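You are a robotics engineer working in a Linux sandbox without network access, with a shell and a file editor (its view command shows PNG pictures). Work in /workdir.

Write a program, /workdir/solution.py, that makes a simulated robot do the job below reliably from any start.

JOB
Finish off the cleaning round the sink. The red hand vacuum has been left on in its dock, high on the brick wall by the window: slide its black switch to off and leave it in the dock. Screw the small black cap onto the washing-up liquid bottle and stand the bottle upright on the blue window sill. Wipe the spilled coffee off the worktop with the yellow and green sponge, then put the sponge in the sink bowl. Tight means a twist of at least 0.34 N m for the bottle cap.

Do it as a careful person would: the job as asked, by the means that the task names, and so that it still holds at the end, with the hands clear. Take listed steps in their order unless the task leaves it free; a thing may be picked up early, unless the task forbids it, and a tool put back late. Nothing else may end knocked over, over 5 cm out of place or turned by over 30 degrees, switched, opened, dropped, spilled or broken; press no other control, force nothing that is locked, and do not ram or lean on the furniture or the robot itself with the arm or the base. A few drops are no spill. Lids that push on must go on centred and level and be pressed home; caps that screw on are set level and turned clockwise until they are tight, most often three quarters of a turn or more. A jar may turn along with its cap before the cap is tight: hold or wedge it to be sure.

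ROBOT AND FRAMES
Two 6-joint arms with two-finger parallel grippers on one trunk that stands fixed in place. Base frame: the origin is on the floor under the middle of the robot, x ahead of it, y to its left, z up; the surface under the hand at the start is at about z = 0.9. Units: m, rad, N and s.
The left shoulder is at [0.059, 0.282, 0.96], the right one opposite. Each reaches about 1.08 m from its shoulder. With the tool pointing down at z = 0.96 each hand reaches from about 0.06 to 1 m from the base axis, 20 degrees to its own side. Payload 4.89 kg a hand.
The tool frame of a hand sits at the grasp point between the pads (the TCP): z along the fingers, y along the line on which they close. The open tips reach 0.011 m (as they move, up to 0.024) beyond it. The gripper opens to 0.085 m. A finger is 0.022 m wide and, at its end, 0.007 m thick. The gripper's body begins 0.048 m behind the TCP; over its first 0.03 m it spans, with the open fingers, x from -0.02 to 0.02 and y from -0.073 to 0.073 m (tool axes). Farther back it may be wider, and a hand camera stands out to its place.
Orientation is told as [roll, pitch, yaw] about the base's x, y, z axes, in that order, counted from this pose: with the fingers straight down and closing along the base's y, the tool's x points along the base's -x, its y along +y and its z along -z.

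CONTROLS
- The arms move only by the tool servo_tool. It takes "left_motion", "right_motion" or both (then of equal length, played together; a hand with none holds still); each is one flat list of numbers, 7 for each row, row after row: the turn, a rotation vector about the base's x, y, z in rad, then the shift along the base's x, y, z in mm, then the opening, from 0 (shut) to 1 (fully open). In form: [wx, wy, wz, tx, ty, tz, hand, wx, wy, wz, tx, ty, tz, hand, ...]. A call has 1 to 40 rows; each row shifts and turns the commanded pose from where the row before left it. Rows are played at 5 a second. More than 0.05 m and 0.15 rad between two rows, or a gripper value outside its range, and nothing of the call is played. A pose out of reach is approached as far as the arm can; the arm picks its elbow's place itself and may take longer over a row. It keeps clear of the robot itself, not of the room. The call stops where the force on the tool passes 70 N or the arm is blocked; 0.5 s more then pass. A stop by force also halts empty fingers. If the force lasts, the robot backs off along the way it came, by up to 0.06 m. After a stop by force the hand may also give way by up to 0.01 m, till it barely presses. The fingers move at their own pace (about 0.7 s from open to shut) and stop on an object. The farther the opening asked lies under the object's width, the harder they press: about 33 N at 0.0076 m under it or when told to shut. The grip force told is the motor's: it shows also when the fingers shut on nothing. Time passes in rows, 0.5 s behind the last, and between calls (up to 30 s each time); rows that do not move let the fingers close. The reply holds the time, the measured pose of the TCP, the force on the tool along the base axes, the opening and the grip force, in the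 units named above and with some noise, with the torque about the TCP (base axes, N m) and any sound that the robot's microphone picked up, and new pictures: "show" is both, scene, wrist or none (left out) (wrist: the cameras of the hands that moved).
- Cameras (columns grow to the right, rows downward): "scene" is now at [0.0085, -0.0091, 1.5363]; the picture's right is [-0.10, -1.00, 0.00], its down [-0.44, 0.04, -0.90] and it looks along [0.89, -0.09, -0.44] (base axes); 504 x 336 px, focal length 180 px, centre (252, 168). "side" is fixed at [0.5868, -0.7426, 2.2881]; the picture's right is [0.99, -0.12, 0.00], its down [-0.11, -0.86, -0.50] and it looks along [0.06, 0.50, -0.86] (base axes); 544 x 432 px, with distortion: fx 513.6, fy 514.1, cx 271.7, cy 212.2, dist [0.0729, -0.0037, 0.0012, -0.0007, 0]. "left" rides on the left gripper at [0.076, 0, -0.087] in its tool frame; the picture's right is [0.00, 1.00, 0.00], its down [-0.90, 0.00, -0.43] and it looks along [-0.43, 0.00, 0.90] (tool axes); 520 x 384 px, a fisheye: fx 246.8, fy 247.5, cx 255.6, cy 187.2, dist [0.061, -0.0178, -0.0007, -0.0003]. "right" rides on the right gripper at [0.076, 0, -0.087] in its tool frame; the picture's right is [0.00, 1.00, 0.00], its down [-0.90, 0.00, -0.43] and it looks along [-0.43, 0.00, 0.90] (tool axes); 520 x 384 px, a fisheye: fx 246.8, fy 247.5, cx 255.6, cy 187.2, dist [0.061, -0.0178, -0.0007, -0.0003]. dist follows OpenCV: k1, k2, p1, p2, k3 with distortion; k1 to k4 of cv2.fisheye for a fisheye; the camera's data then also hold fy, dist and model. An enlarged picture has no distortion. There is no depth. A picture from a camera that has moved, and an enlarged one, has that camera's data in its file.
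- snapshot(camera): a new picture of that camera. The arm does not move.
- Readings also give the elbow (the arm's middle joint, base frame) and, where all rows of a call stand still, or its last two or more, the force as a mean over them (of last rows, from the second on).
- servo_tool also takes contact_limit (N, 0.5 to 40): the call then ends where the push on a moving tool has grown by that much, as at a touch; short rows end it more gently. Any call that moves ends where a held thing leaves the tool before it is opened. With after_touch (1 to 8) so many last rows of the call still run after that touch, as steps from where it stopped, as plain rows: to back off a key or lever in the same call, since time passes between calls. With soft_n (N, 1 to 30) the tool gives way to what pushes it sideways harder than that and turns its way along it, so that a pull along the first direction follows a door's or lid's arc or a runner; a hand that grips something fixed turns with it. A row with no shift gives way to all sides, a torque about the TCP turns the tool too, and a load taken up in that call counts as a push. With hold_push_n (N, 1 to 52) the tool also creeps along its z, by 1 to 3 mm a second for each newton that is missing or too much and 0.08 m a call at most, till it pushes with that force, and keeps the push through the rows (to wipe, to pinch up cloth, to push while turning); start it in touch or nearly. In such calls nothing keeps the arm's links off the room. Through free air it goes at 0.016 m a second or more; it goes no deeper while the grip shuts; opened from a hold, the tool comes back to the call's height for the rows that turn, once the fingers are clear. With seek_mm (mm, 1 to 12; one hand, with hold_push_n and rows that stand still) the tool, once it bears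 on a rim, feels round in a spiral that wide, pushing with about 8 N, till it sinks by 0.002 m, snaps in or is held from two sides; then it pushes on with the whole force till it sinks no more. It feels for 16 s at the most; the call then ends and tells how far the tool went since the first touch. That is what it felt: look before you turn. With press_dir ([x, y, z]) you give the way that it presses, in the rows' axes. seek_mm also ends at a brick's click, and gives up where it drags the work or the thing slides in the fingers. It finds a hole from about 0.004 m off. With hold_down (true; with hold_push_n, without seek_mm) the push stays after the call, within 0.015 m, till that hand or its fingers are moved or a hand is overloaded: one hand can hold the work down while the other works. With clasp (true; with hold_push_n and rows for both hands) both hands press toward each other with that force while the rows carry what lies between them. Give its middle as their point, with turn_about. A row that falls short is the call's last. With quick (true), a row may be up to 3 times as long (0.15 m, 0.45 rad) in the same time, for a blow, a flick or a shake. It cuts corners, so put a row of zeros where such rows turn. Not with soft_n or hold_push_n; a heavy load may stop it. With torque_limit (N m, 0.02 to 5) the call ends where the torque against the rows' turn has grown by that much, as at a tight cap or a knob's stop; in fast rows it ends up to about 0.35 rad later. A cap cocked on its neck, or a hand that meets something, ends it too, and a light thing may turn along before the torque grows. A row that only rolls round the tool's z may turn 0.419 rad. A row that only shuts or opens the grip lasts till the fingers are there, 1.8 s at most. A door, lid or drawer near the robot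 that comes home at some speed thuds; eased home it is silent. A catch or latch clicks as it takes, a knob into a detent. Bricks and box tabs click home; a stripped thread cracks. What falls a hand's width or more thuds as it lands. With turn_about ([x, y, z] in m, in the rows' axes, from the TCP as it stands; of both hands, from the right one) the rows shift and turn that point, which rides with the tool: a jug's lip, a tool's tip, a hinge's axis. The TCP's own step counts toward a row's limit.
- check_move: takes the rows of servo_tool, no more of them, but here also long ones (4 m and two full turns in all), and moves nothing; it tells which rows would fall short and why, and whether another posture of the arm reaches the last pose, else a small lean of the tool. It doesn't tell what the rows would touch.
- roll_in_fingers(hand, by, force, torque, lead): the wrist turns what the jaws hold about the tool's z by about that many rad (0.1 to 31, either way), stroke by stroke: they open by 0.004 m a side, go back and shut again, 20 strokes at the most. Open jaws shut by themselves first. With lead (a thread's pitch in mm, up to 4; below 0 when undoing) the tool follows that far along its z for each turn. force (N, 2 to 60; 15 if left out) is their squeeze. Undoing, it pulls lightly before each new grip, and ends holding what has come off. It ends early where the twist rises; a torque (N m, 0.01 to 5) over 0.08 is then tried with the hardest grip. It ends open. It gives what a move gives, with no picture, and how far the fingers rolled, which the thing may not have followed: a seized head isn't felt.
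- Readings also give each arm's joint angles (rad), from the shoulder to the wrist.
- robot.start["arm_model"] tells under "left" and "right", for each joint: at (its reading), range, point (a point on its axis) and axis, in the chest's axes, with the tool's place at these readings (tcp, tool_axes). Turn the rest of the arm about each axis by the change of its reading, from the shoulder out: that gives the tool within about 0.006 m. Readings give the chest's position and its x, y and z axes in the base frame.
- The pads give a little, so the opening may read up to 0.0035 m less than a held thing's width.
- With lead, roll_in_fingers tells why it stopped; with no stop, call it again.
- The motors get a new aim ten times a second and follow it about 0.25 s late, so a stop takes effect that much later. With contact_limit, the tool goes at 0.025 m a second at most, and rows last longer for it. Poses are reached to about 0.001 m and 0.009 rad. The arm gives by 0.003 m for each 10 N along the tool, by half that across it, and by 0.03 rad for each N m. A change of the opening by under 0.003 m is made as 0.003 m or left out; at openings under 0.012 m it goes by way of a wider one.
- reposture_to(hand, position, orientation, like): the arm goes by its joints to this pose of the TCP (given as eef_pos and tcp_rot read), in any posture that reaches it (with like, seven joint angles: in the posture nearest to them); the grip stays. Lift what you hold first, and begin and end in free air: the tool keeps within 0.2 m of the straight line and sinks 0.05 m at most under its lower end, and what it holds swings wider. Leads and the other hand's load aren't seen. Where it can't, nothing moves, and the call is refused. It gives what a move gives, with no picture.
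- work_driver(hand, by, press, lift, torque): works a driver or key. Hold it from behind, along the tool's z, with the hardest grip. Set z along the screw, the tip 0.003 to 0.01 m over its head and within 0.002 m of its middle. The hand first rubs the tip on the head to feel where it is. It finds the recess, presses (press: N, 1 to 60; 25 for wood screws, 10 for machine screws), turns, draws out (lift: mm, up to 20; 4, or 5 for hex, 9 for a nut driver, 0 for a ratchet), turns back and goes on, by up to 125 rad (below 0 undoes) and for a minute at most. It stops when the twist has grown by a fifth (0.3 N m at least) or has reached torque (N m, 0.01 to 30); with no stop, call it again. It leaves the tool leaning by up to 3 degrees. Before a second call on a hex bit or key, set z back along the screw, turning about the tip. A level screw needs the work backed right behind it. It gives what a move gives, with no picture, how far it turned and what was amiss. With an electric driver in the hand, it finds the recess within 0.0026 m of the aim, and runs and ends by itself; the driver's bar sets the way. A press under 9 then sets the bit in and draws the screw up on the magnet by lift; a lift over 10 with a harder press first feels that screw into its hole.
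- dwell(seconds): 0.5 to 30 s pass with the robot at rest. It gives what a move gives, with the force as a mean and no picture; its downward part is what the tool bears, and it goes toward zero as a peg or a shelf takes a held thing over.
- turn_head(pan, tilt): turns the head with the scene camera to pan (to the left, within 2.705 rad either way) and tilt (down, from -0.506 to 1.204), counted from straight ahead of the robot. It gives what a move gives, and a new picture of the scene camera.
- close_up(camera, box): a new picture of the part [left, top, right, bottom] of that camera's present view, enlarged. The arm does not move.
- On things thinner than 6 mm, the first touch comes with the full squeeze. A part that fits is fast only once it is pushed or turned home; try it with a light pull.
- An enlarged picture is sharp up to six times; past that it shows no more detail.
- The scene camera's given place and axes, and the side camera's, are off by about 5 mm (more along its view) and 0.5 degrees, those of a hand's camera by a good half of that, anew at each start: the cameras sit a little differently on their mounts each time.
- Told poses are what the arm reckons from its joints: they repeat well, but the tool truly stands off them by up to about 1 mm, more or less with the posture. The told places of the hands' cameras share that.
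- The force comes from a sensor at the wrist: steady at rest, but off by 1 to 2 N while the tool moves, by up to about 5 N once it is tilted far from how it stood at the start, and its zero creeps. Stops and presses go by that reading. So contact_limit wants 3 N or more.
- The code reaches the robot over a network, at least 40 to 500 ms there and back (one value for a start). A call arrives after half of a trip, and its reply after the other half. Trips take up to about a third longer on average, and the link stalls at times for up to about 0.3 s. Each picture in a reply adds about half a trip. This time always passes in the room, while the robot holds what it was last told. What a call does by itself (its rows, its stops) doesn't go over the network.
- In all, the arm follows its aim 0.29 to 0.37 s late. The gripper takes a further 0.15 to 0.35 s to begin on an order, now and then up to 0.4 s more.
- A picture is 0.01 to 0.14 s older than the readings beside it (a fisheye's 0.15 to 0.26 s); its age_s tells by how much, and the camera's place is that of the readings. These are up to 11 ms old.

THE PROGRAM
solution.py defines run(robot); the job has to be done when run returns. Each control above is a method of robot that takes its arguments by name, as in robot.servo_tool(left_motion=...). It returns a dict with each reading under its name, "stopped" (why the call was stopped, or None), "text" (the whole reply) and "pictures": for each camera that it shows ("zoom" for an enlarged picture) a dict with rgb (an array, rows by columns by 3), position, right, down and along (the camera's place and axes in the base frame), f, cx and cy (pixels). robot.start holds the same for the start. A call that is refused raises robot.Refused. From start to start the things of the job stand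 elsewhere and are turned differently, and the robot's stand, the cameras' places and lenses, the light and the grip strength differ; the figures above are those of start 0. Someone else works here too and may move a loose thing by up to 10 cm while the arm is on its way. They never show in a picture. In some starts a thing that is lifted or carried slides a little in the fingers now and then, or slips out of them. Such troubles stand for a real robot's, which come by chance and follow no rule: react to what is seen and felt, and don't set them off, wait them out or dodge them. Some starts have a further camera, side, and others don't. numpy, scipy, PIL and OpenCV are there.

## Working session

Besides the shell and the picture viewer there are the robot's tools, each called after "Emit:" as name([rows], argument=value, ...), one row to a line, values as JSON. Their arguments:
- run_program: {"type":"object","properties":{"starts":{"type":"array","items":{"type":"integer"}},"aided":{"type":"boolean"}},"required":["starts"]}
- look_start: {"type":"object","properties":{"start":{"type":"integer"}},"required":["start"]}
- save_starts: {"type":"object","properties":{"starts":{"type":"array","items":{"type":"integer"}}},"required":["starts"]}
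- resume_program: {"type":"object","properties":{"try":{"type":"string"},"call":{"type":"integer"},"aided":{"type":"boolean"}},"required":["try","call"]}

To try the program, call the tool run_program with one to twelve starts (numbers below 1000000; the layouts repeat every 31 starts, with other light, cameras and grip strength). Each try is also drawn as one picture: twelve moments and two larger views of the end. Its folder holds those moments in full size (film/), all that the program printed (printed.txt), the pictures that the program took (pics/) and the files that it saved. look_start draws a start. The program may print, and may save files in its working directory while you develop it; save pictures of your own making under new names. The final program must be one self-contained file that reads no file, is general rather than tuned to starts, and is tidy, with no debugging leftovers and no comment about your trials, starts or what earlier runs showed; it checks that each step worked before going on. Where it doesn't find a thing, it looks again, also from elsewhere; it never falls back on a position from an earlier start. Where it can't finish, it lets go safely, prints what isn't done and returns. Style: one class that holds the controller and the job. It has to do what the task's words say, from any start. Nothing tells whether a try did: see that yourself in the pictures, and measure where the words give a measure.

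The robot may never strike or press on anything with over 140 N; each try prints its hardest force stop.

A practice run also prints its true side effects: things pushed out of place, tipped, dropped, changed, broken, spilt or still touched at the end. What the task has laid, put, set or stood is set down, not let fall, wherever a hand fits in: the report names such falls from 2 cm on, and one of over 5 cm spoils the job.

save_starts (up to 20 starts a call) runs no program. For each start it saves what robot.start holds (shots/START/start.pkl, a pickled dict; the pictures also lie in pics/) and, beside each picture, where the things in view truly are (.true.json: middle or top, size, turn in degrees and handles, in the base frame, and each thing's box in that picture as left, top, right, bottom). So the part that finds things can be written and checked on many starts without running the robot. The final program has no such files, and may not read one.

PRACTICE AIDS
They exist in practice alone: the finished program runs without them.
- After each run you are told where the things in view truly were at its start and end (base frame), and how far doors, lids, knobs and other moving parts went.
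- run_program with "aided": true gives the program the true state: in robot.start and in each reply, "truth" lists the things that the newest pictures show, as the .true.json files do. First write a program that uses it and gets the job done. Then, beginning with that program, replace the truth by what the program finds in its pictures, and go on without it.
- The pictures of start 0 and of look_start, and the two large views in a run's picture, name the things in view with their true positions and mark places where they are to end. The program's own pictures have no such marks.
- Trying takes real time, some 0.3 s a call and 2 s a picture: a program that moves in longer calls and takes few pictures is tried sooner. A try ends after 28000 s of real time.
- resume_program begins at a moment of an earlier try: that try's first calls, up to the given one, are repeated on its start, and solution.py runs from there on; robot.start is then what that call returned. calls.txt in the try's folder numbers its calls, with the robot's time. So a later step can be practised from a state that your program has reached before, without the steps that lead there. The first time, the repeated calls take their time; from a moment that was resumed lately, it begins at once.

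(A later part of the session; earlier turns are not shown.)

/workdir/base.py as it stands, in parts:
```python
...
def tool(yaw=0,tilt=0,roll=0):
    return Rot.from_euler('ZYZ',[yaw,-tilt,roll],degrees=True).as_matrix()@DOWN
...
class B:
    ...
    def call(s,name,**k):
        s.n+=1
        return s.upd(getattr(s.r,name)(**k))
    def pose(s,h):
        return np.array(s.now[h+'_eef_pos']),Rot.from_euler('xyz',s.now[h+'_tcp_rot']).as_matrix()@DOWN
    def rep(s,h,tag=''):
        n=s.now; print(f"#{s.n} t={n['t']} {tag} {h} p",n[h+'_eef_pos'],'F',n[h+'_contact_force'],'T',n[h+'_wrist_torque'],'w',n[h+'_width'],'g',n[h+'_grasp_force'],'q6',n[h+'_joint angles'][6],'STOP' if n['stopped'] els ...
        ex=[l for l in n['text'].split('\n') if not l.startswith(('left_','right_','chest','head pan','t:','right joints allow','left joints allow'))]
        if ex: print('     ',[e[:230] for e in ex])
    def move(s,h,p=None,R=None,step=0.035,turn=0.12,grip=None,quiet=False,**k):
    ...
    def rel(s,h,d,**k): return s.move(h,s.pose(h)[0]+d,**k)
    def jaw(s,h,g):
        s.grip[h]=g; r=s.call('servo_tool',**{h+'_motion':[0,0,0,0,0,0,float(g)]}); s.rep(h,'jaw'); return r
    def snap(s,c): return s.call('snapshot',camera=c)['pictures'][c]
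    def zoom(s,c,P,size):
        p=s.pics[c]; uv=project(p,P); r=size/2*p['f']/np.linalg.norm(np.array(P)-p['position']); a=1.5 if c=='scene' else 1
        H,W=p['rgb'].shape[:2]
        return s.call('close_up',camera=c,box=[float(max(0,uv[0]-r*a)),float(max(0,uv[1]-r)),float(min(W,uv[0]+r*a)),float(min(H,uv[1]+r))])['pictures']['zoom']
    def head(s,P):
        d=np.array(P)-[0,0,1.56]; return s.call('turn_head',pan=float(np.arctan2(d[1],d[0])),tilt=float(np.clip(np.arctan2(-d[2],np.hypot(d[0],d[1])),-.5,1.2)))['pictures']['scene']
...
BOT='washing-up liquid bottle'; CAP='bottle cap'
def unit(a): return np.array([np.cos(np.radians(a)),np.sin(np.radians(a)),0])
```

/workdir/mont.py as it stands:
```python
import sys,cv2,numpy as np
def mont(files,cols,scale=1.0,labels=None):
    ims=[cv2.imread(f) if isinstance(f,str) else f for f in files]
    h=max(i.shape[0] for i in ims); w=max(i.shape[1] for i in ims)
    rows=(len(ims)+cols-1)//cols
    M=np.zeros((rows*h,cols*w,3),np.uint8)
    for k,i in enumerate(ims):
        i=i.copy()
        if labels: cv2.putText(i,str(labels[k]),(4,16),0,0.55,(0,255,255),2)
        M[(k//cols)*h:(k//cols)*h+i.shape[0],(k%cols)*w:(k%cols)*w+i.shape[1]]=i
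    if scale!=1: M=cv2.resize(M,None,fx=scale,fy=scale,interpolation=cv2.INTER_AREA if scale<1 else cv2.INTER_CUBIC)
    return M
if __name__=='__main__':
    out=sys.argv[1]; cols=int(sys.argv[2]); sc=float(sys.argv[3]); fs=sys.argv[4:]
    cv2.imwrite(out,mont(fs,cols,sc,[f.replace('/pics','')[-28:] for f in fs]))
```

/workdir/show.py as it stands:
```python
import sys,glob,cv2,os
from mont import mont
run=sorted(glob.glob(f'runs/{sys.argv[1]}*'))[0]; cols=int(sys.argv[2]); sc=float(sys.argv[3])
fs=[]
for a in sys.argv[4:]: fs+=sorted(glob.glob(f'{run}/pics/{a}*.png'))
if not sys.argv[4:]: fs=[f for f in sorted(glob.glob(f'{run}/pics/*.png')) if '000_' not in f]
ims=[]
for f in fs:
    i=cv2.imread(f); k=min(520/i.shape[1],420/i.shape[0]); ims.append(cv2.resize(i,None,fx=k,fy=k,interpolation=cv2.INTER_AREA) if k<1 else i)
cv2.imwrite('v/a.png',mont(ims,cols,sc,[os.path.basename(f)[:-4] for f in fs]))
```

Emit:
resume_program(try="006_start0", call=52, aided=true)

```text
start 0: the program ran to its end; ended at 92 s after 17 calls; force stops 0; side effects: washing up liquid is still touched; washing up liquid/cap is still touched; sponge was laid on the spill, not wiped over it; picture: runs/007_start0/film.png
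truly, at the start (base frame, m): vacuum switch middle [0.809, -0.442, 1.683], slid to 0.009 (shut 0.0, open 0.009); washing-up liquid bottle middle [0.631, 0.336, 0.985], turned 134.0 degrees; window sill top [0.974, 0.05, 0.93], turned -90.0 degrees; sponge middle [0.678, -0.433, 0.916]; sink bowl top [0.631, -0.121, 0.74], turned -90.0 degrees; bottle cap middle [0.53, 0.34, 0.907], turned -90.0 degrees; roll of freezer bags middle [0.743, 0.553, 1.255], turned -90.0 degrees; tap spout middle [0.762, 0.033, 1.148], turned to 0.0 degrees (shut -15.0, open 95.0); waste knob middle [0.468, 0.079, 0.908], turned to -0.0 degrees (shut 0.0, open 70.0); roll of bin bags middle [0.743, 0.602, 1.257], turned -90.0 degrees; ice cube bag box middle [0.742, 0.602, 1.295], turned 0.0 degrees; washing soda box middle [0.685, 0.684, 1.298], turned -90.0 degrees; tap lever middle [0.784, -0.007, 1.012], turned to 0.0 degrees (shut 0.0, open 30.0); soap pump middle [0.896, 0.496, 1.134], slid to -0.0 (shut 0.0, open 0.013)
truly, at the end (base frame, m): vacuum switch middle [0.809, -0.442, 1.683], slid to 0.009 (shut 0.0, open 0.009); washing-up liquid bottle middle [0.581, 0.2, 0.986], turned 53.0 degrees; window sill top [0.974, 0.05, 0.93], turned -90.0 degrees; sponge middle [0.678, -0.433, 0.916]; sink bowl top [0.631, -0.121, 0.74], turned -90.0 degrees; bottle cap middle [0.581, 0.2, 1.067], turned 137.0 degrees; waste knob middle [0.468, 0.079, 0.908], turned to -0.0 degrees (shut 0.0, open 70.0); tap spout middle [0.762, 0.033, 1.148], turned to 0.0 degrees (shut -15.0, open 95.0); tap temperature collar middle [0.784, 0.01, 0.963], turned to -0.0 degrees (shut -30.0, open 45.0); tap lever middle [0.784, -0.007, 1.012], turned to 0.0 degrees (shut 0.0, open 30.0); sink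 plug middle [0.531, -0.036, 0.752], turned -90.0 degrees; waste pin middle [0.631, -0.121, 0.734], slid to -0.0 (shut 0.0, open 0.011); soap pump middle [0.896, 0.496, 1.134], slid to -0.0 (shut 0.0, open 0.013); hand soap bottle middle [0.9, 0.493, 1.044], turned -74.0 degrees; balm lid middle [0.9, 0.497, 0.965], turned -70.0 degrees; hand balm tub middle [0.9, 0.497, 0.933], turned -70.0 degrees
truly, parts that move: vacuum switch slides from 0 (shut) to 9 (open) mm: 9 at the start, 9 to 9 on the way, 9 at the end; tap spout turns from -15 (shut) to 95 (open) degrees: 0 at the start, 0 to 0 on the way, 0 at the end; waste knob turns from 0 (shut) to 70 (open) degrees: -0 at the start, -0 to -0 on the way, -0 at the end; tap lever turns from 0 (shut) to 30 (open) degrees: 0 at the start, 0 to 0 on the way, 0 at the end; soap pump slides from 0 (shut) to 13 (open) mm: -0 at the start, -0 to -0 on the way, -0 at the end; right stop valve turns from 0 (shut) to 360 (open) degrees: 360 at the start, 360 to 360 on the way, 360 at the end; tap temperature collar turns from -30 (shut) to 45 (open) degrees: -0 at the start, -0 to -0 on the way, -0 at the end; waste pin slides from 0 (shut) to 11 (open) mm: -0 at the start, -0 to -0 on the way, -0 at the end
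  left p [0.5812, 0.2014, 1.086] F [-0.8, 0.6, 6.4] T [-0.02, 0.01, 0.05] w 0.0283 g 32.7 q6 0.199 
      R [-0.43, 0.31, -0.06] [-0.2, 1.1, 3.5]
      truth bottle cap [0.581, 0.201, 1.068] -88.0 0 [1.058, 1.079]
      truth washing-up liquid bottle [0.581, 0.201, 0.986] 55.0 0 [0.897, 1.074]
#8 t=79.3  left p [0.5808, 0.2014, 1.0858] F [-0.5, 0.2, 4.5] T [0.0, 0.0, 0.03] w 0.0283 g 32.6 q6 -0.197 
      R [-0.45, 0.3, -0.09] [-0.4, 1.0, 3.6]
#9 t=80.8  left p [0.5808, 0.2013, 1.0856] F [0.0, 0.4, 4.5] T [-0.02, 0.1, 0.02] w 0.0283 g 32.6 q6 -0.597 
      R [-0.42, 0.3, -0.06] [-0.1, 1.0, 3.6]
      truth bottle cap [0.581, 0.201, 1.068] -133.0 0 [1.058, 1.078]
      truth washing-up liquid bottle [0.581, 0.201, 0.986] 55.0 0 [0.897, 1.074]
#10 t=82.3  left p [0.5807, 0.2012, 1.0853] F [-1.0, 0.9, 6.8] T [-0.05, 0.01, 0.04] w 0.0283 g 32.8 q6 -0.995 
      R [-0.43, 0.33, -0.04] [0.1, 0.8, 3.6]
#11 t=83.8  left p [0.5809, 0.2012, 1.0849] F [-0.2, 0.2, 4.2] T [0.03, 0.06, 0.03] w 0.0283 g 33.1 q6 -1.398 
      R [-0.45, 0.33, -0.07] [-0.1, 0.8, 3.8]
      truth bottle cap [0.581, 0.201, 1.067] -179.0 0 [1.057, 1.078]
      truth washing-up liquid bottle [0.581, 0.201, 0.986] 55.0 0 [0.897, 1.074]
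#12 t=85.3  left p [0.5808, 0.2013, 1.0846] F [-0.4, -0.1, 4.4] T [0.05, 0.0, 0.29] w 0.0283 g 33.2 q6 -1.791 
      R [-0.49, 0.28, -0.33] [-0.6, 1.7, 3.8]
#13 t=86.8  left p [0.5815, 0.2017, 1.0846] F [0.5, 1.3, 4.5] T [0.07, 0.04, 0.41] w 0.028 g 32.9 q6 -2.183 
      R [-0.41, 0.26, -0.52] [-0.7, 1.0, 3.6]
      truth bottle cap [0.581, 0.2, 1.067] 145.0 0 [1.057, 1.077]
      truth washing-up liquid bottle [0.581, 0.201, 0.986] 54.0 0 [0.897, 1.074]
#14 t=88.8  left p [0.5811, 0.2013, 1.0841] F [-1.0, -0.2, 3.7] T [0.06, 0.02, 0.61] w 0.0283 g 32.6 q6 -2.583 
      R [-0.51, 0.32, -0.7] [0.6, 0.3, 3.6]
#15 t=90.2  left p [0.5803, 0.2011, 1.0841] F [-1.9, 0.2, 4.0] T [0.05, 0.11, 0.65] w 0.0283 g 33.0 q6 -2.981 
      R [-0.52, 0.48, -0.73] [1.2, 0.5, 3.9]
      truth bottle cap [0.581, 0.2, 1.067] 137.0 0 [1.057, 1.077]
      truth washing-up liquid bottle [0.581, 0.2, 0.986] 53.0 0 [0.897, 1.074]
#16 t=91.9  left p [0.5804, 0.2011, 1.0841] F [-2.2, 0.0, 4.3] T [0.07, 0.11, 0.64] w 0.0283 g 33.0 q6 -2.983 
#16 t=91.9  right p [0.5767, 0.1963, 0.9895] F [2.1, 0.3, 3.8] T [-0.47, 0.45, -0.7] w 0.0416 g 32.0 q6 -0.086 
      truth bottle cap [0.581, 0.2, 1.067] 137.0 0 [1.057, 1.077]
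      truth washing-up liquid bottle [0.581, 0.2, 0.986] 53.0 0 [0.897, 1.074]
```

```bash
cd /workdir; cat base.py - > solution.py <<'E'
def run(robot):
    b=B(robot); L='left'; Rr='right'
    sp=b.T['sponge']; c=np.array(sp['centre']); print(sp)
    S=np.array([0.517,-0.452,0.9])
    b.move(Rr,(c[0],c[1],1.0),tool(0)); b.snap(Rr)
    b.move(Rr,(c[0],c[1],0.928),tool(0),step=0.015)
    for g in (0.7,0.62,0.55,0.48): b.jaw(Rr,g)
    b.snap(Rr); print(b.T['sponge'])
    b.rel(Rr,[0,0,0.03],step=0.01); b.snap(Rr); print(b.T['sponge'])
    b.move(Rr,(S[0]+0.10,S[1],0.945),tool(0)); b.snap(Rr)
    b.rel(Rr,[0,0,-0.03],step=0.002,contact_limit=4); b.snap(Rr); print(b.T['sponge'])
    b.head(S); 
    b.rel(Rr,[-0.17,0,0],step=0.01,hold_push_n=6); b.snap(Rr); print(b.T['sponge'])
    b.rel(Rr,[0,0,0.04]); b.rel(Rr,[0.19,0,0.0]); b.snap(Rr); b.zoom('scene',S,0.2)
    b.move(Rr,(S[0]+0.10,S[1]+0.035,0.945),tool(0))
    b.rel(Rr,[0,0,-0.03],step=0.002,contact_limit=4)
    b.rel(Rr,[-0.17,0,0],step=0.01,hold_push_n=6)
    b.rel(Rr,[0,-0.07,0],step=0.01,hold_push_n=6)
    b.rel(Rr,[0.17,0,0],step=0.01,hold_push_n=6); print(b.T['sponge'])
    b.rel(Rr,[0,0,0.04]); b.snap(Rr); b.zoom('scene',S,0.2)
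    b.move(Rr,(0.66,-0.15,0.97),tool(0)); b.snap(Rr)
    b.move(Rr,(0.66,-0.15,0.80),tool(0),step=0.02); b.snap(Rr)
    b.rel(Rr,[0,0,-0.06],step=0.003,contact_limit=4); b.snap(Rr); print(b.T['sponge'])
    b.jaw(Rr,0.9); b.rel(Rr,[0,0,0.25]); b.snap(Rr)
    b.move(Rr,(0.55,-0.42,1.05),tool(0)); b.snap(Rr)
E
```

```text
(no output)
```

Emit:
run_program(starts=[0], aided=true)

```text
start 0: the program ran to its end; ended at 56 s after 40 calls; force stops 0; side effects: none; picture: runs/008_start0/film.png
truly, at the start (base frame, m): vacuum switch middle [0.809, -0.442, 1.683], slid to 0.009 (shut 0.0, open 0.009); washing-up liquid bottle middle [0.631, 0.336, 0.985], turned 134.0 degrees; window sill top [0.974, 0.05, 0.93], turned -90.0 degrees; sponge middle [0.678, -0.433, 0.916]; sink bowl top [0.631, -0.121, 0.74], turned -90.0 degrees; bottle cap middle [0.53, 0.34, 0.907], turned -90.0 degrees; roll of freezer bags middle [0.743, 0.553, 1.255], turned -90.0 degrees; tap spout middle [0.762, 0.033, 1.148], turned to 0.0 degrees (shut -15.0, open 95.0); waste knob middle [0.468, 0.079, 0.908], turned to -0.0 degrees (shut 0.0, open 70.0); roll of bin bags middle [0.743, 0.602, 1.257], turned -90.0 degrees; ice cube bag box middle [0.742, 0.602, 1.295], turned 0.0 degrees; washing soda box middle [0.685, 0.684, 1.298], turned -90.0 degrees; tap lever middle [0.784, -0.007, 1.012], turned to 0.0 degrees (shut 0.0, open 30.0); soap pump middle [0.896, 0.496, 1.134], slid to -0.0 (shut 0.0, open 0.013)
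truly, at the end (base frame, m): vacuum switch middle [0.809, -0.442, 1.683], slid to 0.009 (shut 0.0, open 0.009); washing-up liquid bottle middle [0.631, 0.336, 0.985], turned 134.0 degrees; window sill top [0.974, 0.05, 0.93], turned -90.0 degrees; sponge middle [0.66, -0.148, 0.756]; sink bowl top [0.631, -0.121, 0.74], turned -90.0 degrees; cup stand middle [0.689, -0.642, 0.92], turned -137.0 degrees; capsule lid middle [0.727, -0.682, 1.113], turned to -0.0 degrees (shut 0.0, open 95.0); bottle cap middle [0.53, 0.34, 0.907], turned -90.0 degrees; slatted wooden block middle [0.903, -0.433, 1.031], turned -91.0 degrees; roll of freezer bags middle [0.743, 0.553, 1.255], turned -90.0 degrees; kitchen roll middle [0.867, -0.587, 1.04], turned -90.0 degrees; tap spout middle [0.763, 0.032, 1.148], turned to -1.0 degrees (shut -15.0, open 95.0); kitchen roll holder middle [0.867, -0.587, 1.064], turned -104.0 degrees; waste knob middle [0.468, 0.079, 0.908], turned to -0.0 degrees (shut 0.0, open 70.0); roll of bin bags middle [0.743, 0.602, 1.257], turned -90.0 degrees; ice cube bag box middle [0.742, 0.602, 1.295], turned 0.0 degrees
truly, parts that move: vacuum switch slides from 0 (shut) to 9 (open) mm: 9 at the start, 9 to 9 on the way, 9 at the end; tap spout turns from -15 (shut) to 95 (open) degrees: 0 at the start, -1 to 0 on the way, -1 at the end; waste knob turns from 0 (shut) to 70 (open) degrees: -0 at the start, -0 to -0 on the way, -0 at the end; tap lever turns from 0 (shut) to 30 (open) degrees: 0 at the start, 0 to 0 on the way, 0 at the end; soap pump slides from 0 (shut) to 13 (open) mm: -0 at the start, -0 to -0 on the way, -0 at the end; capsule lid turns from 0 (shut) to 95 (open) degrees: -0 at the start, -0 to -0 on the way, -0 at the end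; waste pin slides from 0 (shut) to 11 (open) mm: -0 at the start, -0 to -0 on the way, -0 at the end; tap temperature collar turns from -30 (shut) to 45 (open) degrees: -0 at the start, -0 to -0 on the way, -0 at the end
8, -0.421, 0.928], [0.407, -0.482, 0.928]], 'top_z': 0.933}
#18 t=23.6 move right p [0.4473, -0.4515, 0.9672] F [-0.3, -0.6, -0.2] T [0.09, -0.04, 0.0] w 0.0427 g 7.0 q6 -0.435 
#19 t=25.5 move right p [0.6387, -0.4517, 0.9672] F [-0.4, -0.3, 0.5] T [0.01, -0.05, -0.01] w 0.0427 g 6.6 q6 -0.29 
#22 t=27.0 move right p [0.6157, -0.417, 0.945] F [0.1, -0.4, -0.4] T [0.06, 0.02, 0.02] w 0.0427 g 6.7 q6 -0.239 
#23 t=29.3 move right p [0.6163, -0.4172, 0.934] F [0.2, -0.4, 2.0] T [0.03, 0.03, 0.01] w 0.0427 g 7.3 q6 -0.239 STOP
      ["stopped in row 8 (right hand): the force on the tool changed by as much as was asked; the commanded pose now lies on the row's line, as far along as the tool got"]
#24 t=33.5 move right p [0.4475, -0.4174, 0.929] F [2.9, 0.0, 5.9] T [0.04, 0.04, 0.01] w 0.043 g 8.4 q6 -0.351 
#25 t=35.8 move right p [0.4462, -0.4864, 0.9287] F [0.0, 2.6, 5.9] T [0.06, 0.11, 0.0] w 0.043 g 8.2 q6 -0.524 
#26 t=39.9 move right p [0.6159, -0.4876, 0.9288] F [-2.5, 0.4, 5.7] T [-0.11, 0.04, 0.01] w 0.043 g 8.0 q6 -0.363 
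{'name': 'sponge', 'centre': [0.615, -0.488, 0.916], 'corners': [[0.658, -0.519, 0.928], [0.659, -0.458, 0.928], [0.571, -0.458, 0.904], [0.57, -0.518, 0.904]], 'top_z': 0.933}
#27 t=41.0 move right p [0.6163, -0.4877, 0.9664] F [0.0, -0.4, -0.1] T [0.04, 0.01, 0.0] w 0.0427 g 7.0 q6 -0.365 
#30 t=43.9 move right p [0.6613, -0.1515, 0.9703] F [-0.2, -0.1, -0.2] T [0.0, -0.06, 0.0] w 0.0427 g 6.9 q6 0.222 
      ['the right wrist leant on something, up to 21 N']
#32 t=46.5 move right p [0.6598, -0.1474, 0.8004] F [0.2, -0.2, 0.3] T [0.01, 0.01, 0.0] w 0.0427 g 6.5 q6 0.222 
      ['the right wrist leant on something, up to 24 N']
#34 t=49.7 move right p [0.6603, -0.1471, 0.7721] F [-0.2, -0.9, 2.9] T [0.09, 0.03, -0.01] w 0.043 g 7.4 q6 0.222 STOP
      ["stopped in row 13 (right hand): the force on the tool changed by as much as was asked; the commanded pose now lies on the row's line, as far along as the tool got"]
{'name': 'sponge', 'centre': [0.661, -0.148, 0.756], 'corners': [[0.704, -0.179, 0.743], [0.705, -0.117, 0.743], [0.618, -0.117, 0.743], [0.617, -0.178, 0.743]], 'top_z': 0.772}
#36 t=51.4 jaw right p [0.6601, -0.1471, 0.7717] F [0.2, -0.7, 0.0] T [0.09, 0.03, -0.01] w 0.0773 g 0.0 q6 0.222 
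#37 t=53.6 move right p [0.6594, -0.1481, 1.0218] F [0.2, 0.4, -0.3] T [-0.06, 0.03, -0.02] w 0.0773 g 0.2 q6 0.22 
#39 t=56.2 move right p [0.5501, -0.4197, 1.0493] F [0.6, -0.3, 0.1] T [0.04, 0.09, -0.01] w 0.0773 g 0.1 q6 -0.279
```

```bash
cd /workdir; head -c 3300 runs/008_start0/printed.txt | cut -c1-200; python3 show.py 008 5 0.7
```

```text
{'name': 'sponge', 'centre': [0.678, -0.433, 0.916], 'corners': [[0.722, -0.464, 0.903], [0.723, -0.404, 0.917], [0.634, -0.402, 0.929], [0.633, -0.462, 0.903]], 'top_z': 0.932}
#1 t=2.7 move right p [0.6776, -0.4334, 0.9996] F [0.5, 0.2, 0.7] T [-0.04, 0.07, 0.0] w 0.0851 g 0.0 q6 -0.241 
#3 t=4.5 move right p [0.6775, -0.4327, 0.9285] F [0.0, -0.2, 0.4] T [0.01, -0.02, 0.0] w 0.0851 g 0.0 q6 -0.239 
#4 t=6.0 jaw right p [0.6775, -0.4327, 0.9289] F [-0.4, 0.2, 1.8] T [-0.04, -0.06, -0.01] w 0.0598 g 2.5 q6 -0.239 
#5 t=7.7 jaw right p [0.6777, -0.4326, 0.9299] F [-0.3, -0.1, 3.4] T [-0.01, -0.03, -0.01] w 0.0522 g 5.9 q6 -0.239 
#6 t=8.9 jaw right p [0.678, -0.4326, 0.9303] F [-0.4, -0.1, 3.5] T [0.0, -0.01, -0.01] w 0.0479 g 7.0 q6 -0.239 
#7 t=11.1 jaw right p [0.6785, -0.4327, 0.9302] F [-0.3, -0.4, 4.1] T [0.06, 0.02, 0.01] w 0.043 g 7.8 q6 -0.239 
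{'name': 'sponge', 'centre': [0.679, -0.433, 0.916], 'corners': [[0.722, -0.464, 0.903], [0.723, -0.403, 0.903], [0.635, -0.402, 0.903], [0.634, -0.463, 0.903]], 'top_z': 0.932}
#9 t=12.7 move right p [0.6782, -0.4327, 0.9583] F [-0.3, -0.7, 0.0] T [0.07, -0.06, -0.04] w 0.0427 g 6.7 q6 -0.239 
{'name': 'sponge', 'centre': [0.679, -0.433, 0.939], 'corners': [[0.721, -0.465, 0.927], [0.722, -0.402, 0.927], [0.636, -0.401, 0.927], [0.635, -0.464, 0.927]], 'top_z': 0.957}
#11 t=13.9 move right p [0.6163, -0.4521, 0.9451] F [0.2, -0.5, 0.5] T [0.05, 0.04, 0.01] w 0.0427 g 6.9 q6 -0.302 
#13 t=16.5 move right p [0.617, -0.4516, 0.9324] F [0.0, 0.0, 3.0] T [-0.03, 0.03, 0.01] w 0.043 g 8.2 q6 -0.3 STOP
      ["stopped in row 10 (right hand): the force on the tool changed by as much as was asked; the commanded pose now lies on the row's line, as far along as the tool got"]
{'name': 'sponge', 'centre': [0.618, -0.452, 0.916], 'corners': [[0.661, -0.483, 0.904], [0.662, -0.422, 0.904], [0.575, -0.421, 0.904], [0.573, -0.482, 0.904]], 'top_z': 0.932}
#16 t=22.4 move right p [0.4488, -0.4515, 0.9291] F [2.6, 0.0, 5.4] T [0.05, 0.0, 0.03] w 0.043 g 7.9 q6 -0.433 
{'name': 'sponge', 'centre': [0.451, -0.452, 0.916], 'corners': [[0.494, -0.483, 0.904], [0.495, -0.422, 0.904], [0.408, -0.421, 0.928], [0.407, -0.482, 0.928]], 'top_z': 0.933}
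#18 t=23.6 move right p [0.4473, -0.4515, 0.9672] F [-0.3, -0.6, -0.2] T [0.09, -0.04, 0.0] w 0.0427 g 7.0 q6 -0.435 
#19 t=25.5 move right p [0.6387, -0.4517, 0.9672] F [-0.4, -0.3, 0.5] T [0.01, -0.05, -0.01] w 0.0427 g 6.6 q6 -0.29 
#22 t=27.0 move right p [0.6157, -0.417, 0.945] F [0.1, -0.4, -0.4] T [0.06, 0.02, 0.02] w 0.0427 g 6.7 q6 -0.239 
#23 t=29.3 move right p [0.6163, -0.4172, 0.934] F [0.2, -0.4, 2.0] T [0.03, 0.03, 0.01] w 0.0427 g 7.3 q6 -0.239 STOP
      ["stopped in row 8 (right hand): the force on the tool changed by as much as was asked; the commanded pose now lies on the row's line, as far along as the tool got"]
#24 t=33.5 move right p [0.4475, -0.4174, 0.929] F [2.9, 0.0, 5.9] T [0.04, 0.04, 0.01] w 0.043 g 8.4 q6 -0.351 
#25 t=35.8 move right p [0.4462, -0.4864, 0.9287] F [0.0, 2.6, 5.9] T [0.06, 0.11, 0.0] w 0.043 g 8.2 q6 -0.524 
#26 t=39.9 move right p [0.6159, -0.4876, 0.9288] F [-2.5, 0.4, 5.7] T [-0.11, 0.04, 0.01] w 0.043 g 8.0 q6 -0.363 
{'name': 'sponge', 'centre': [0.615, -0.488, 0.916], 'corners': [[0.658, -0.519, 0.928], [0.659, -0.45
```

View /workdir/v/a.png

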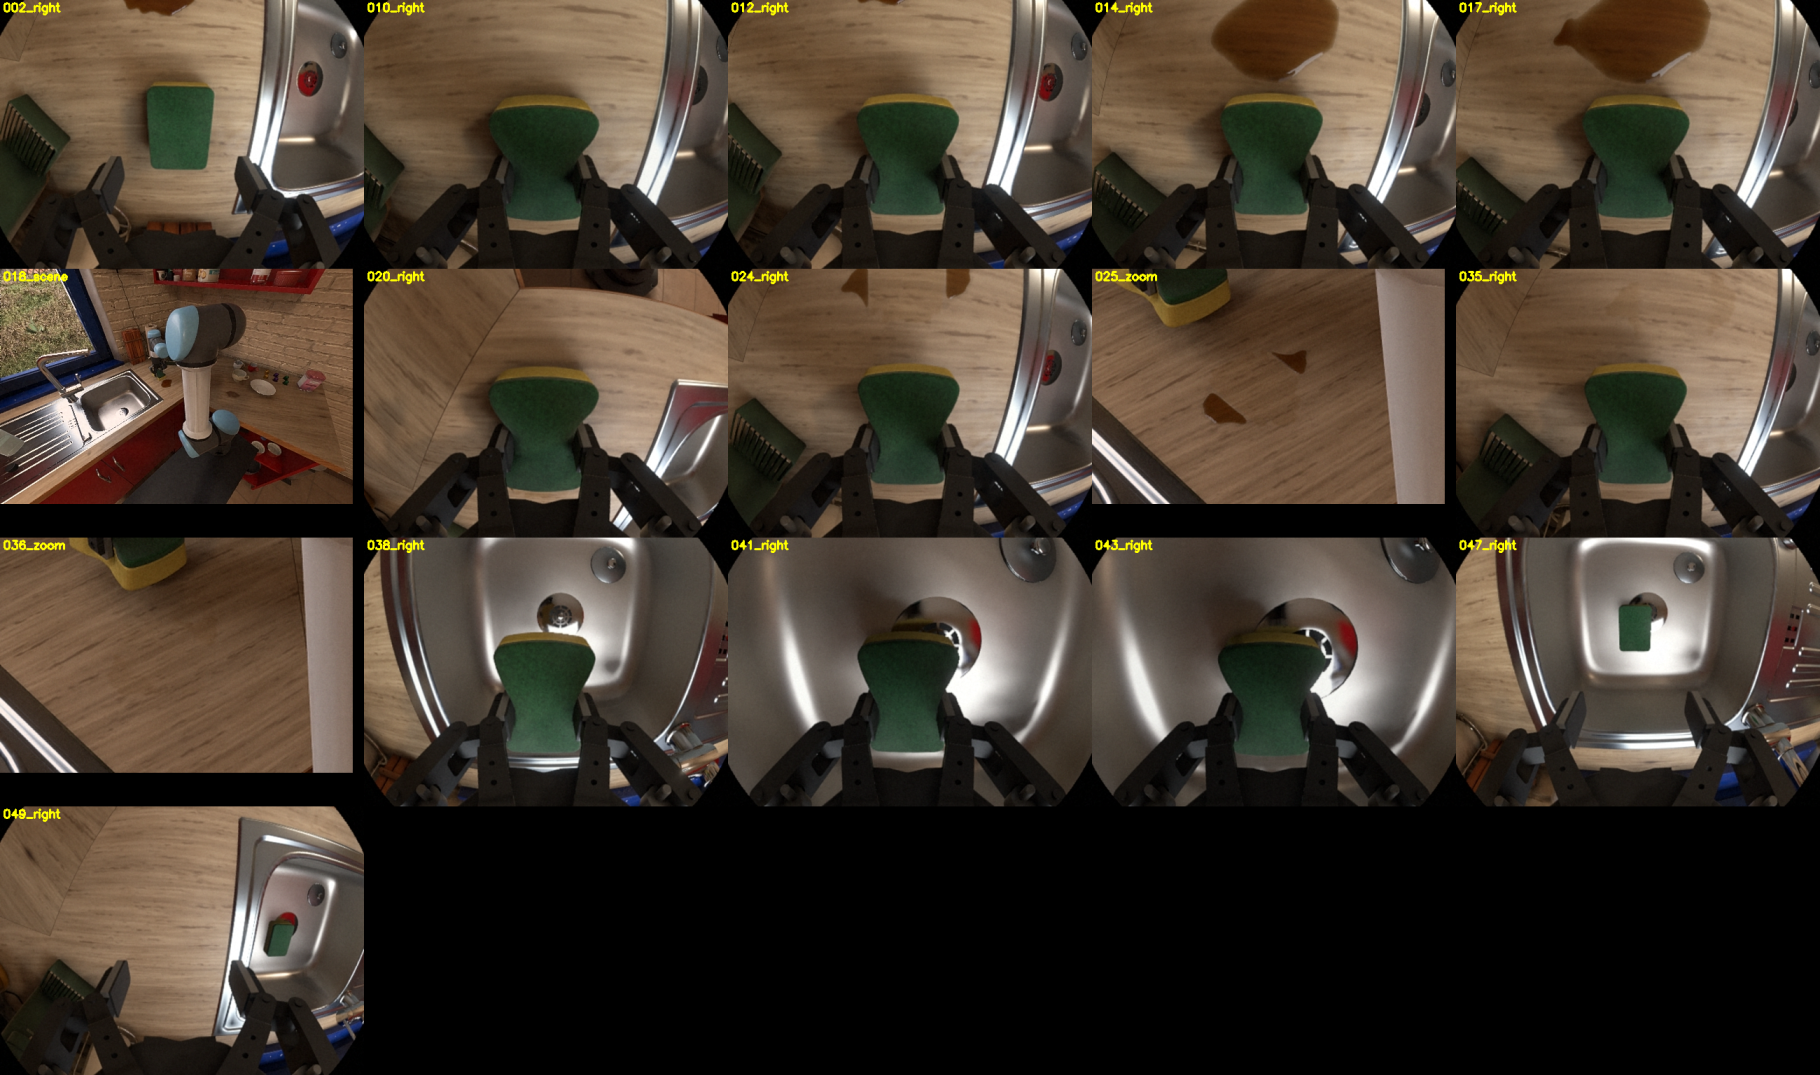

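```bash
cd /workdir; cat > aided.py <<'E'
import json
def run(robot):
    b=B(robot); L='left'; Rr='right'; log=[]
    def pic(c,tag,P=None,size=None):
        p=b.snap(c) if P is None else b.zoom(c,P,size)
        log.append(dict(tag=tag,cam=c,pos=[float(v) for v in p['position']],f=float(p['f']),truth={k:b.T[k] for k in (BOT,CAP,'sponge','vacuum switch','sink bowl') if k in b.T},L=[b.now['left_eef_pos'],b.now['left_tcp_rot']],R=[b.now['right_eef_pos'],b.now['right_tcp_rot']]))
    def mv(h,*a,**k):
        r=b.move(h,*a,quiet=True,**k)
        ex=[l for l in r['text'].split('\n') if not l.startswith(('left_','right_','chest','head pan','t:','right joints allow','left joints allow')) and 'as much as was asked' not in l]
        if ex: b.rep(h)
        return r
    def rel(h,d,**k): return mv(h,b.pose(h)[0]+d,**k)
    def inhand(h,n,tag):
        pic(h,tag); p,R=b.pose(h); t=b.T[n]; print(f"#{b.n} t={b.now['t']}",tag,'in hand mm',(R.T@(np.array(t['centre'])-p)*1000).round(0),'c',t['centre'],'yaw',t.get('yaw'),'tilt',t.get('tilt'),'w',b.now[h+'_width'],'g',b.now[h+'_grasp_force'])
    def where(n,tag):
        print(f"#{b.n} t={b.now['t']}",tag,n,b.T[n]['centre'],b.T[n].get('yaw'),b.T[n].get('tilt')); return np.array(b.T[n]['centre'])
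    try:
        dy=b.T['window sill']['top'][1]-0.05
        for n in (BOT,CAP,'sponge'): where(n,'start')
        sw=np.array([0.804,-0.442+dy,1.684]); ax=np.array([0.2,0,0.98])
        b.head(sw); pic('scene','sw_head',sw,0.25)
        RS=tool(-5,102)
        mv(Rr,(0.5,-0.3,1.45),tool(0,60),grip=0.0)
        mv(Rr,sw+[-0.11,0.03,0.0],RS); pic(Rr,'sw1'); 
        mv(Rr,sw+[-0.07,-0.03,0.02],RS); pic(Rr,'sw2')
        tip=lambda R:R@[0.011,0,0.024]
        mv(Rr,sw+[-0.01,0,0.024]-tip(RS),RS); pic(Rr,'sw3')
        rel(Rr,[0.05,0,0],step=0.002,contact_limit=3); b.rep(Rr,'touch')
        rel(Rr,[-0.008,0,0]); b.call('dwell',seconds=0.6); f0=np.array(b.now['right_mean force'])
        for i in range(20):
            r=b.call('servo_tool',right_motion=[0,0,0,-0.15,0,-1.5,0]); f=np.array(b.now['right_contact_force'])-f0
            print('   sw',b.now['right_eef_pos'],f.round(1),'CLICK' if 'click' in r['text'] else '') if np.abs(f).max()>1 or 'click' in r['text'] else 0
            if 'click' in r['text'] or f[2]>8: break
        rel(Rr,[-0.01,0,0.004]); mv(Rr,sw+[-0.07,-0.03,0.02],RS); pic(Rr,'sw4'); print(b.T['vacuum switch']['centre'],b.T['vacuum switch']['now'])
        mv(Rr,(0.5,-0.3,1.45),tool(0,60),grip=1.0); mv(Rr,(0.45,-0.15,1.2),tool(40,40)); pic(Rr,'wait')
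        W=np.array([0.62,0.19+dy,0]); psi=25
        R0=tool(10,30)
        for k in range(3):
            bot=where(BOT,'hover'); tcp=np.array([bot[0],bot[1],1.058])-R0[:,2]*0.023
            mv(L,tcp+[0,0,0.08],R0,grip=0.7); pic(L,'bot_hover')
            if np.linalg.norm(np.array(b.T[BOT]['centre'])-bot)>0.004: continue
            mv(L,tcp,R0,step=0.015); pic(L,'bot_pre')
            if np.linalg.norm(np.array(b.T[BOT]['centre'])-bot)<0.004: break
            rel(L,[0,0,0.08])
        b.jaw(L,0.0); rel(L,[0,0,0.012],step=0.006); inhand(L,BOT,'bot_lift')
        turn=(psi-b.T[BOT]['yaw']+90)%180-90
        R1=tool(10,30) if False else Rot.from_euler('z',turn,degrees=True).as_matrix()@R0
        mv(L,np.array([W[0],W[1],1.070])-R0[:,2]*0.023,R0,step=0.015); inhand(L,BOT,'bot_moved')
        mv(L,np.array([W[0],W[1],1.070])-R1[:,2]*0.023,R1,step=0.015,turn=0.08); inhand(L,BOT,'bot_turned')
        rel(L,[0,0,-0.02],step=0.002,contact_limit=3); b.jaw(L,0.7); rel(L,[0,0,0.06]); mv(L,(W[0],W[1],1.15),tool()); pic(L,'bot_set')
        bot=where(BOT,'set'); RH=tool(psi,65); g=np.array([bot[0],bot[1],0.985])-unit(psi)*0.005
        mv(Rr,g-unit(psi)*0.12+[0,0,0.1],RH); mv(Rr,g-unit(psi)*0.08,RH); pic(Rr,'hold_pre')
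        mv(Rr,g,RH,step=0.012); b.jaw(Rr,0.0)
        for a in (90,-90):
            mv(L,(bot[0],bot[1],1.13),tool(a)); pic(L,'ring'); pic(L,'ring_zoom',(bot[0],bot[1],1.055),0.06)
        where(BOT,'held')
        for k in range(3):
            cap=where(CAP,'hover'); mv(L,(cap[0],cap[1],1.13),tool(-60)); pic(L,'cap_high')
            cap=where(CAP,'hover'); mv(L,(cap[0],cap[1],0.99),tool(-60)); pic(L,'cap_low'); pic(L,'cap_low_zoom',cap,0.08)
            if np.linalg.norm(np.array(b.T[CAP]['centre'])-cap)<0.004: break
        mv(L,(cap[0],cap[1],0.925),tool(-60),step=0.012); b.jaw(L,0.0)
        rel(L,[0,0,0.02],step=0.01); inhand(L,CAP,'cap_lift')
        mv(L,(cap[0],cap[1],1.12),tool(-60)); inhand(L,CAP,'cap_up')
        bot=np.array(b.T[BOT]['centre'])
        mv(L,(bot[0],bot[1],1.115),tool(145)) if False else (mv(L,(bot[0],bot[1],1.115),tool(40)),mv(L,(bot[0],bot[1],1.115),tool(145)))
        inhand(L,CAP,'cap_over'); pic(L,'cap_over_zoom',(bot[0],bot[1],1.085),0.08)
        d=np.array(b.T[BOT]['centre'])-b.T[CAP]['centre']; d[2]=0
        if b.now['left_width']>0.02:
            rel(L,d); rel(L,[0,0,-0.04],step=0.001,contact_limit=4); b.rep(L,'cap on')
            t0=b.now['left_wrist_torque'][2]; a=0
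            while b.now['left_joint angles'][6]>-2.8:
                r=b.call('servo_tool',left_motion=[0,0,-0.1,0,0,0,0]*(5 if a<3 else 2),hold_push_n=5); a+=0.5 if a<3 else 0.2
                tq=b.now['left_wrist_torque'][2]-t0; print(f'   {a:.1f} {tq:.2f} {b.now["left_eef_pos"][2]}',end='')
                if tq>0.5: break
            print(); inhand(L,CAP,'tight')
            b.jaw(L,0.7); rel(L,[0,0,0.07])
        mv(L,None,tool(0)); b.jaw(Rr,1.0); rel(Rr,-unit(psi)*0.09,step=0.015); mv(Rr,(0.45,-0.25,1.2),tool(20,30))
        pic(L,'capped'); bot=where(BOT,'capped'); yaw=(b.T[BOT]['yaw']+90)%180-90
        RL=tool(yaw,60); g=np.array([bot[0],bot[1],0.98])-unit(yaw)*0.007
        mv(L,g-unit(yaw)*0.12+[0,0,0.17],RL,grip=1.0); mv(L,g-unit(yaw)*0.08,RL); pic(L,'carry_pre'); where(BOT,'carry_pre')
        mv(L,g,RL,step=0.012); b.jaw(L,0.0); rel(L,[0,0,0.015],step=0.008); inhand(L,BOT,'carry_lift')
        mv(L,(0.72,0.26+dy,0.997),tool(0,60),step=0.02); inhand(L,BOT,'carry_1')
        mv(L,(0.86,0.26+dy,1.0),tool(0,60),step=0.02); rel(L,[0,0,0.03]); inhand(L,BOT,'carry_2')
        mv(L,(0.966,0.26+dy,1.03),tool(0,60),step=0.02); inhand(L,BOT,'carry_3')
        rel(L,[0,0,-0.03],step=0.002,contact_limit=4); b.jaw(L,1.0); rel(L,[-0.1,0,0.02],step=0.02); pic(L,'sill_done'); where(BOT,'sill')
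        mv(L,(0.5,0.28,1.2),tool(0,20))
        for k in range(3):
            c=where('sponge','hover'); cs=np.array(b.T['sponge']['corners']); e=cs[0]-cs[3]; a=(np.degrees(np.arctan2(e[1],e[0]))+90)%180-90
            mv(Rr,(c[0]-0.03,c[1],1.15),tool(0)); pic(Rr,'sp_high')
            mv(Rr,(c[0],c[1],1.0),tool(a)); pic(Rr,'sp_low')
            if np.linalg.norm(np.array(b.T['sponge']['centre'])-c)<0.004: break
        mv(Rr,(c[0],c[1],0.929),tool(a),step=0.015); b.jaw(Rr,0.3); rel(Rr,[0,0,0.03],step=0.01); inhand(Rr,'sponge','sp_lift')
        S=np.array([0.517,-0.452+dy,0.9])
        mv(Rr,S+[0.08,0.035,0.05],tool(0)); inhand(Rr,'sponge','sp_moved')
        rel(Rr,[0,0,-0.03],step=0.002,contact_limit=4)
        for d in ([-0.15,0,0],[0,-0.035,0],[0.15,0,0],[0,-0.035,0],[-0.15,0,0]): rel(Rr,np.array(d),step=0.01,hold_push_n=6)
        inhand(Rr,'sponge','sp_wiped'); rel(Rr,[0,0,0.03]); mv(Rr,S+[0.07,0,0.15]); inhand(Rr,'sponge','sp_check')
        mv(Rr,(0.60,-0.17+dy,0.97),tool(0)); mv(Rr,(0.60,-0.17+dy,0.79),tool(0),step=0.02); inhand(Rr,'sponge','sp_sink')
        rel(Rr,[0,0,-0.05],step=0.003,contact_limit=4); b.jaw(Rr,0.9); rel(Rr,[0,0,0.25]); pic(Rr,'sp_done'); where('sponge','end')
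    finally:
        json.dump(log,open('log.json','w'))
E
cat base.py aided.py > solution.py
```

```text
(no output)
```

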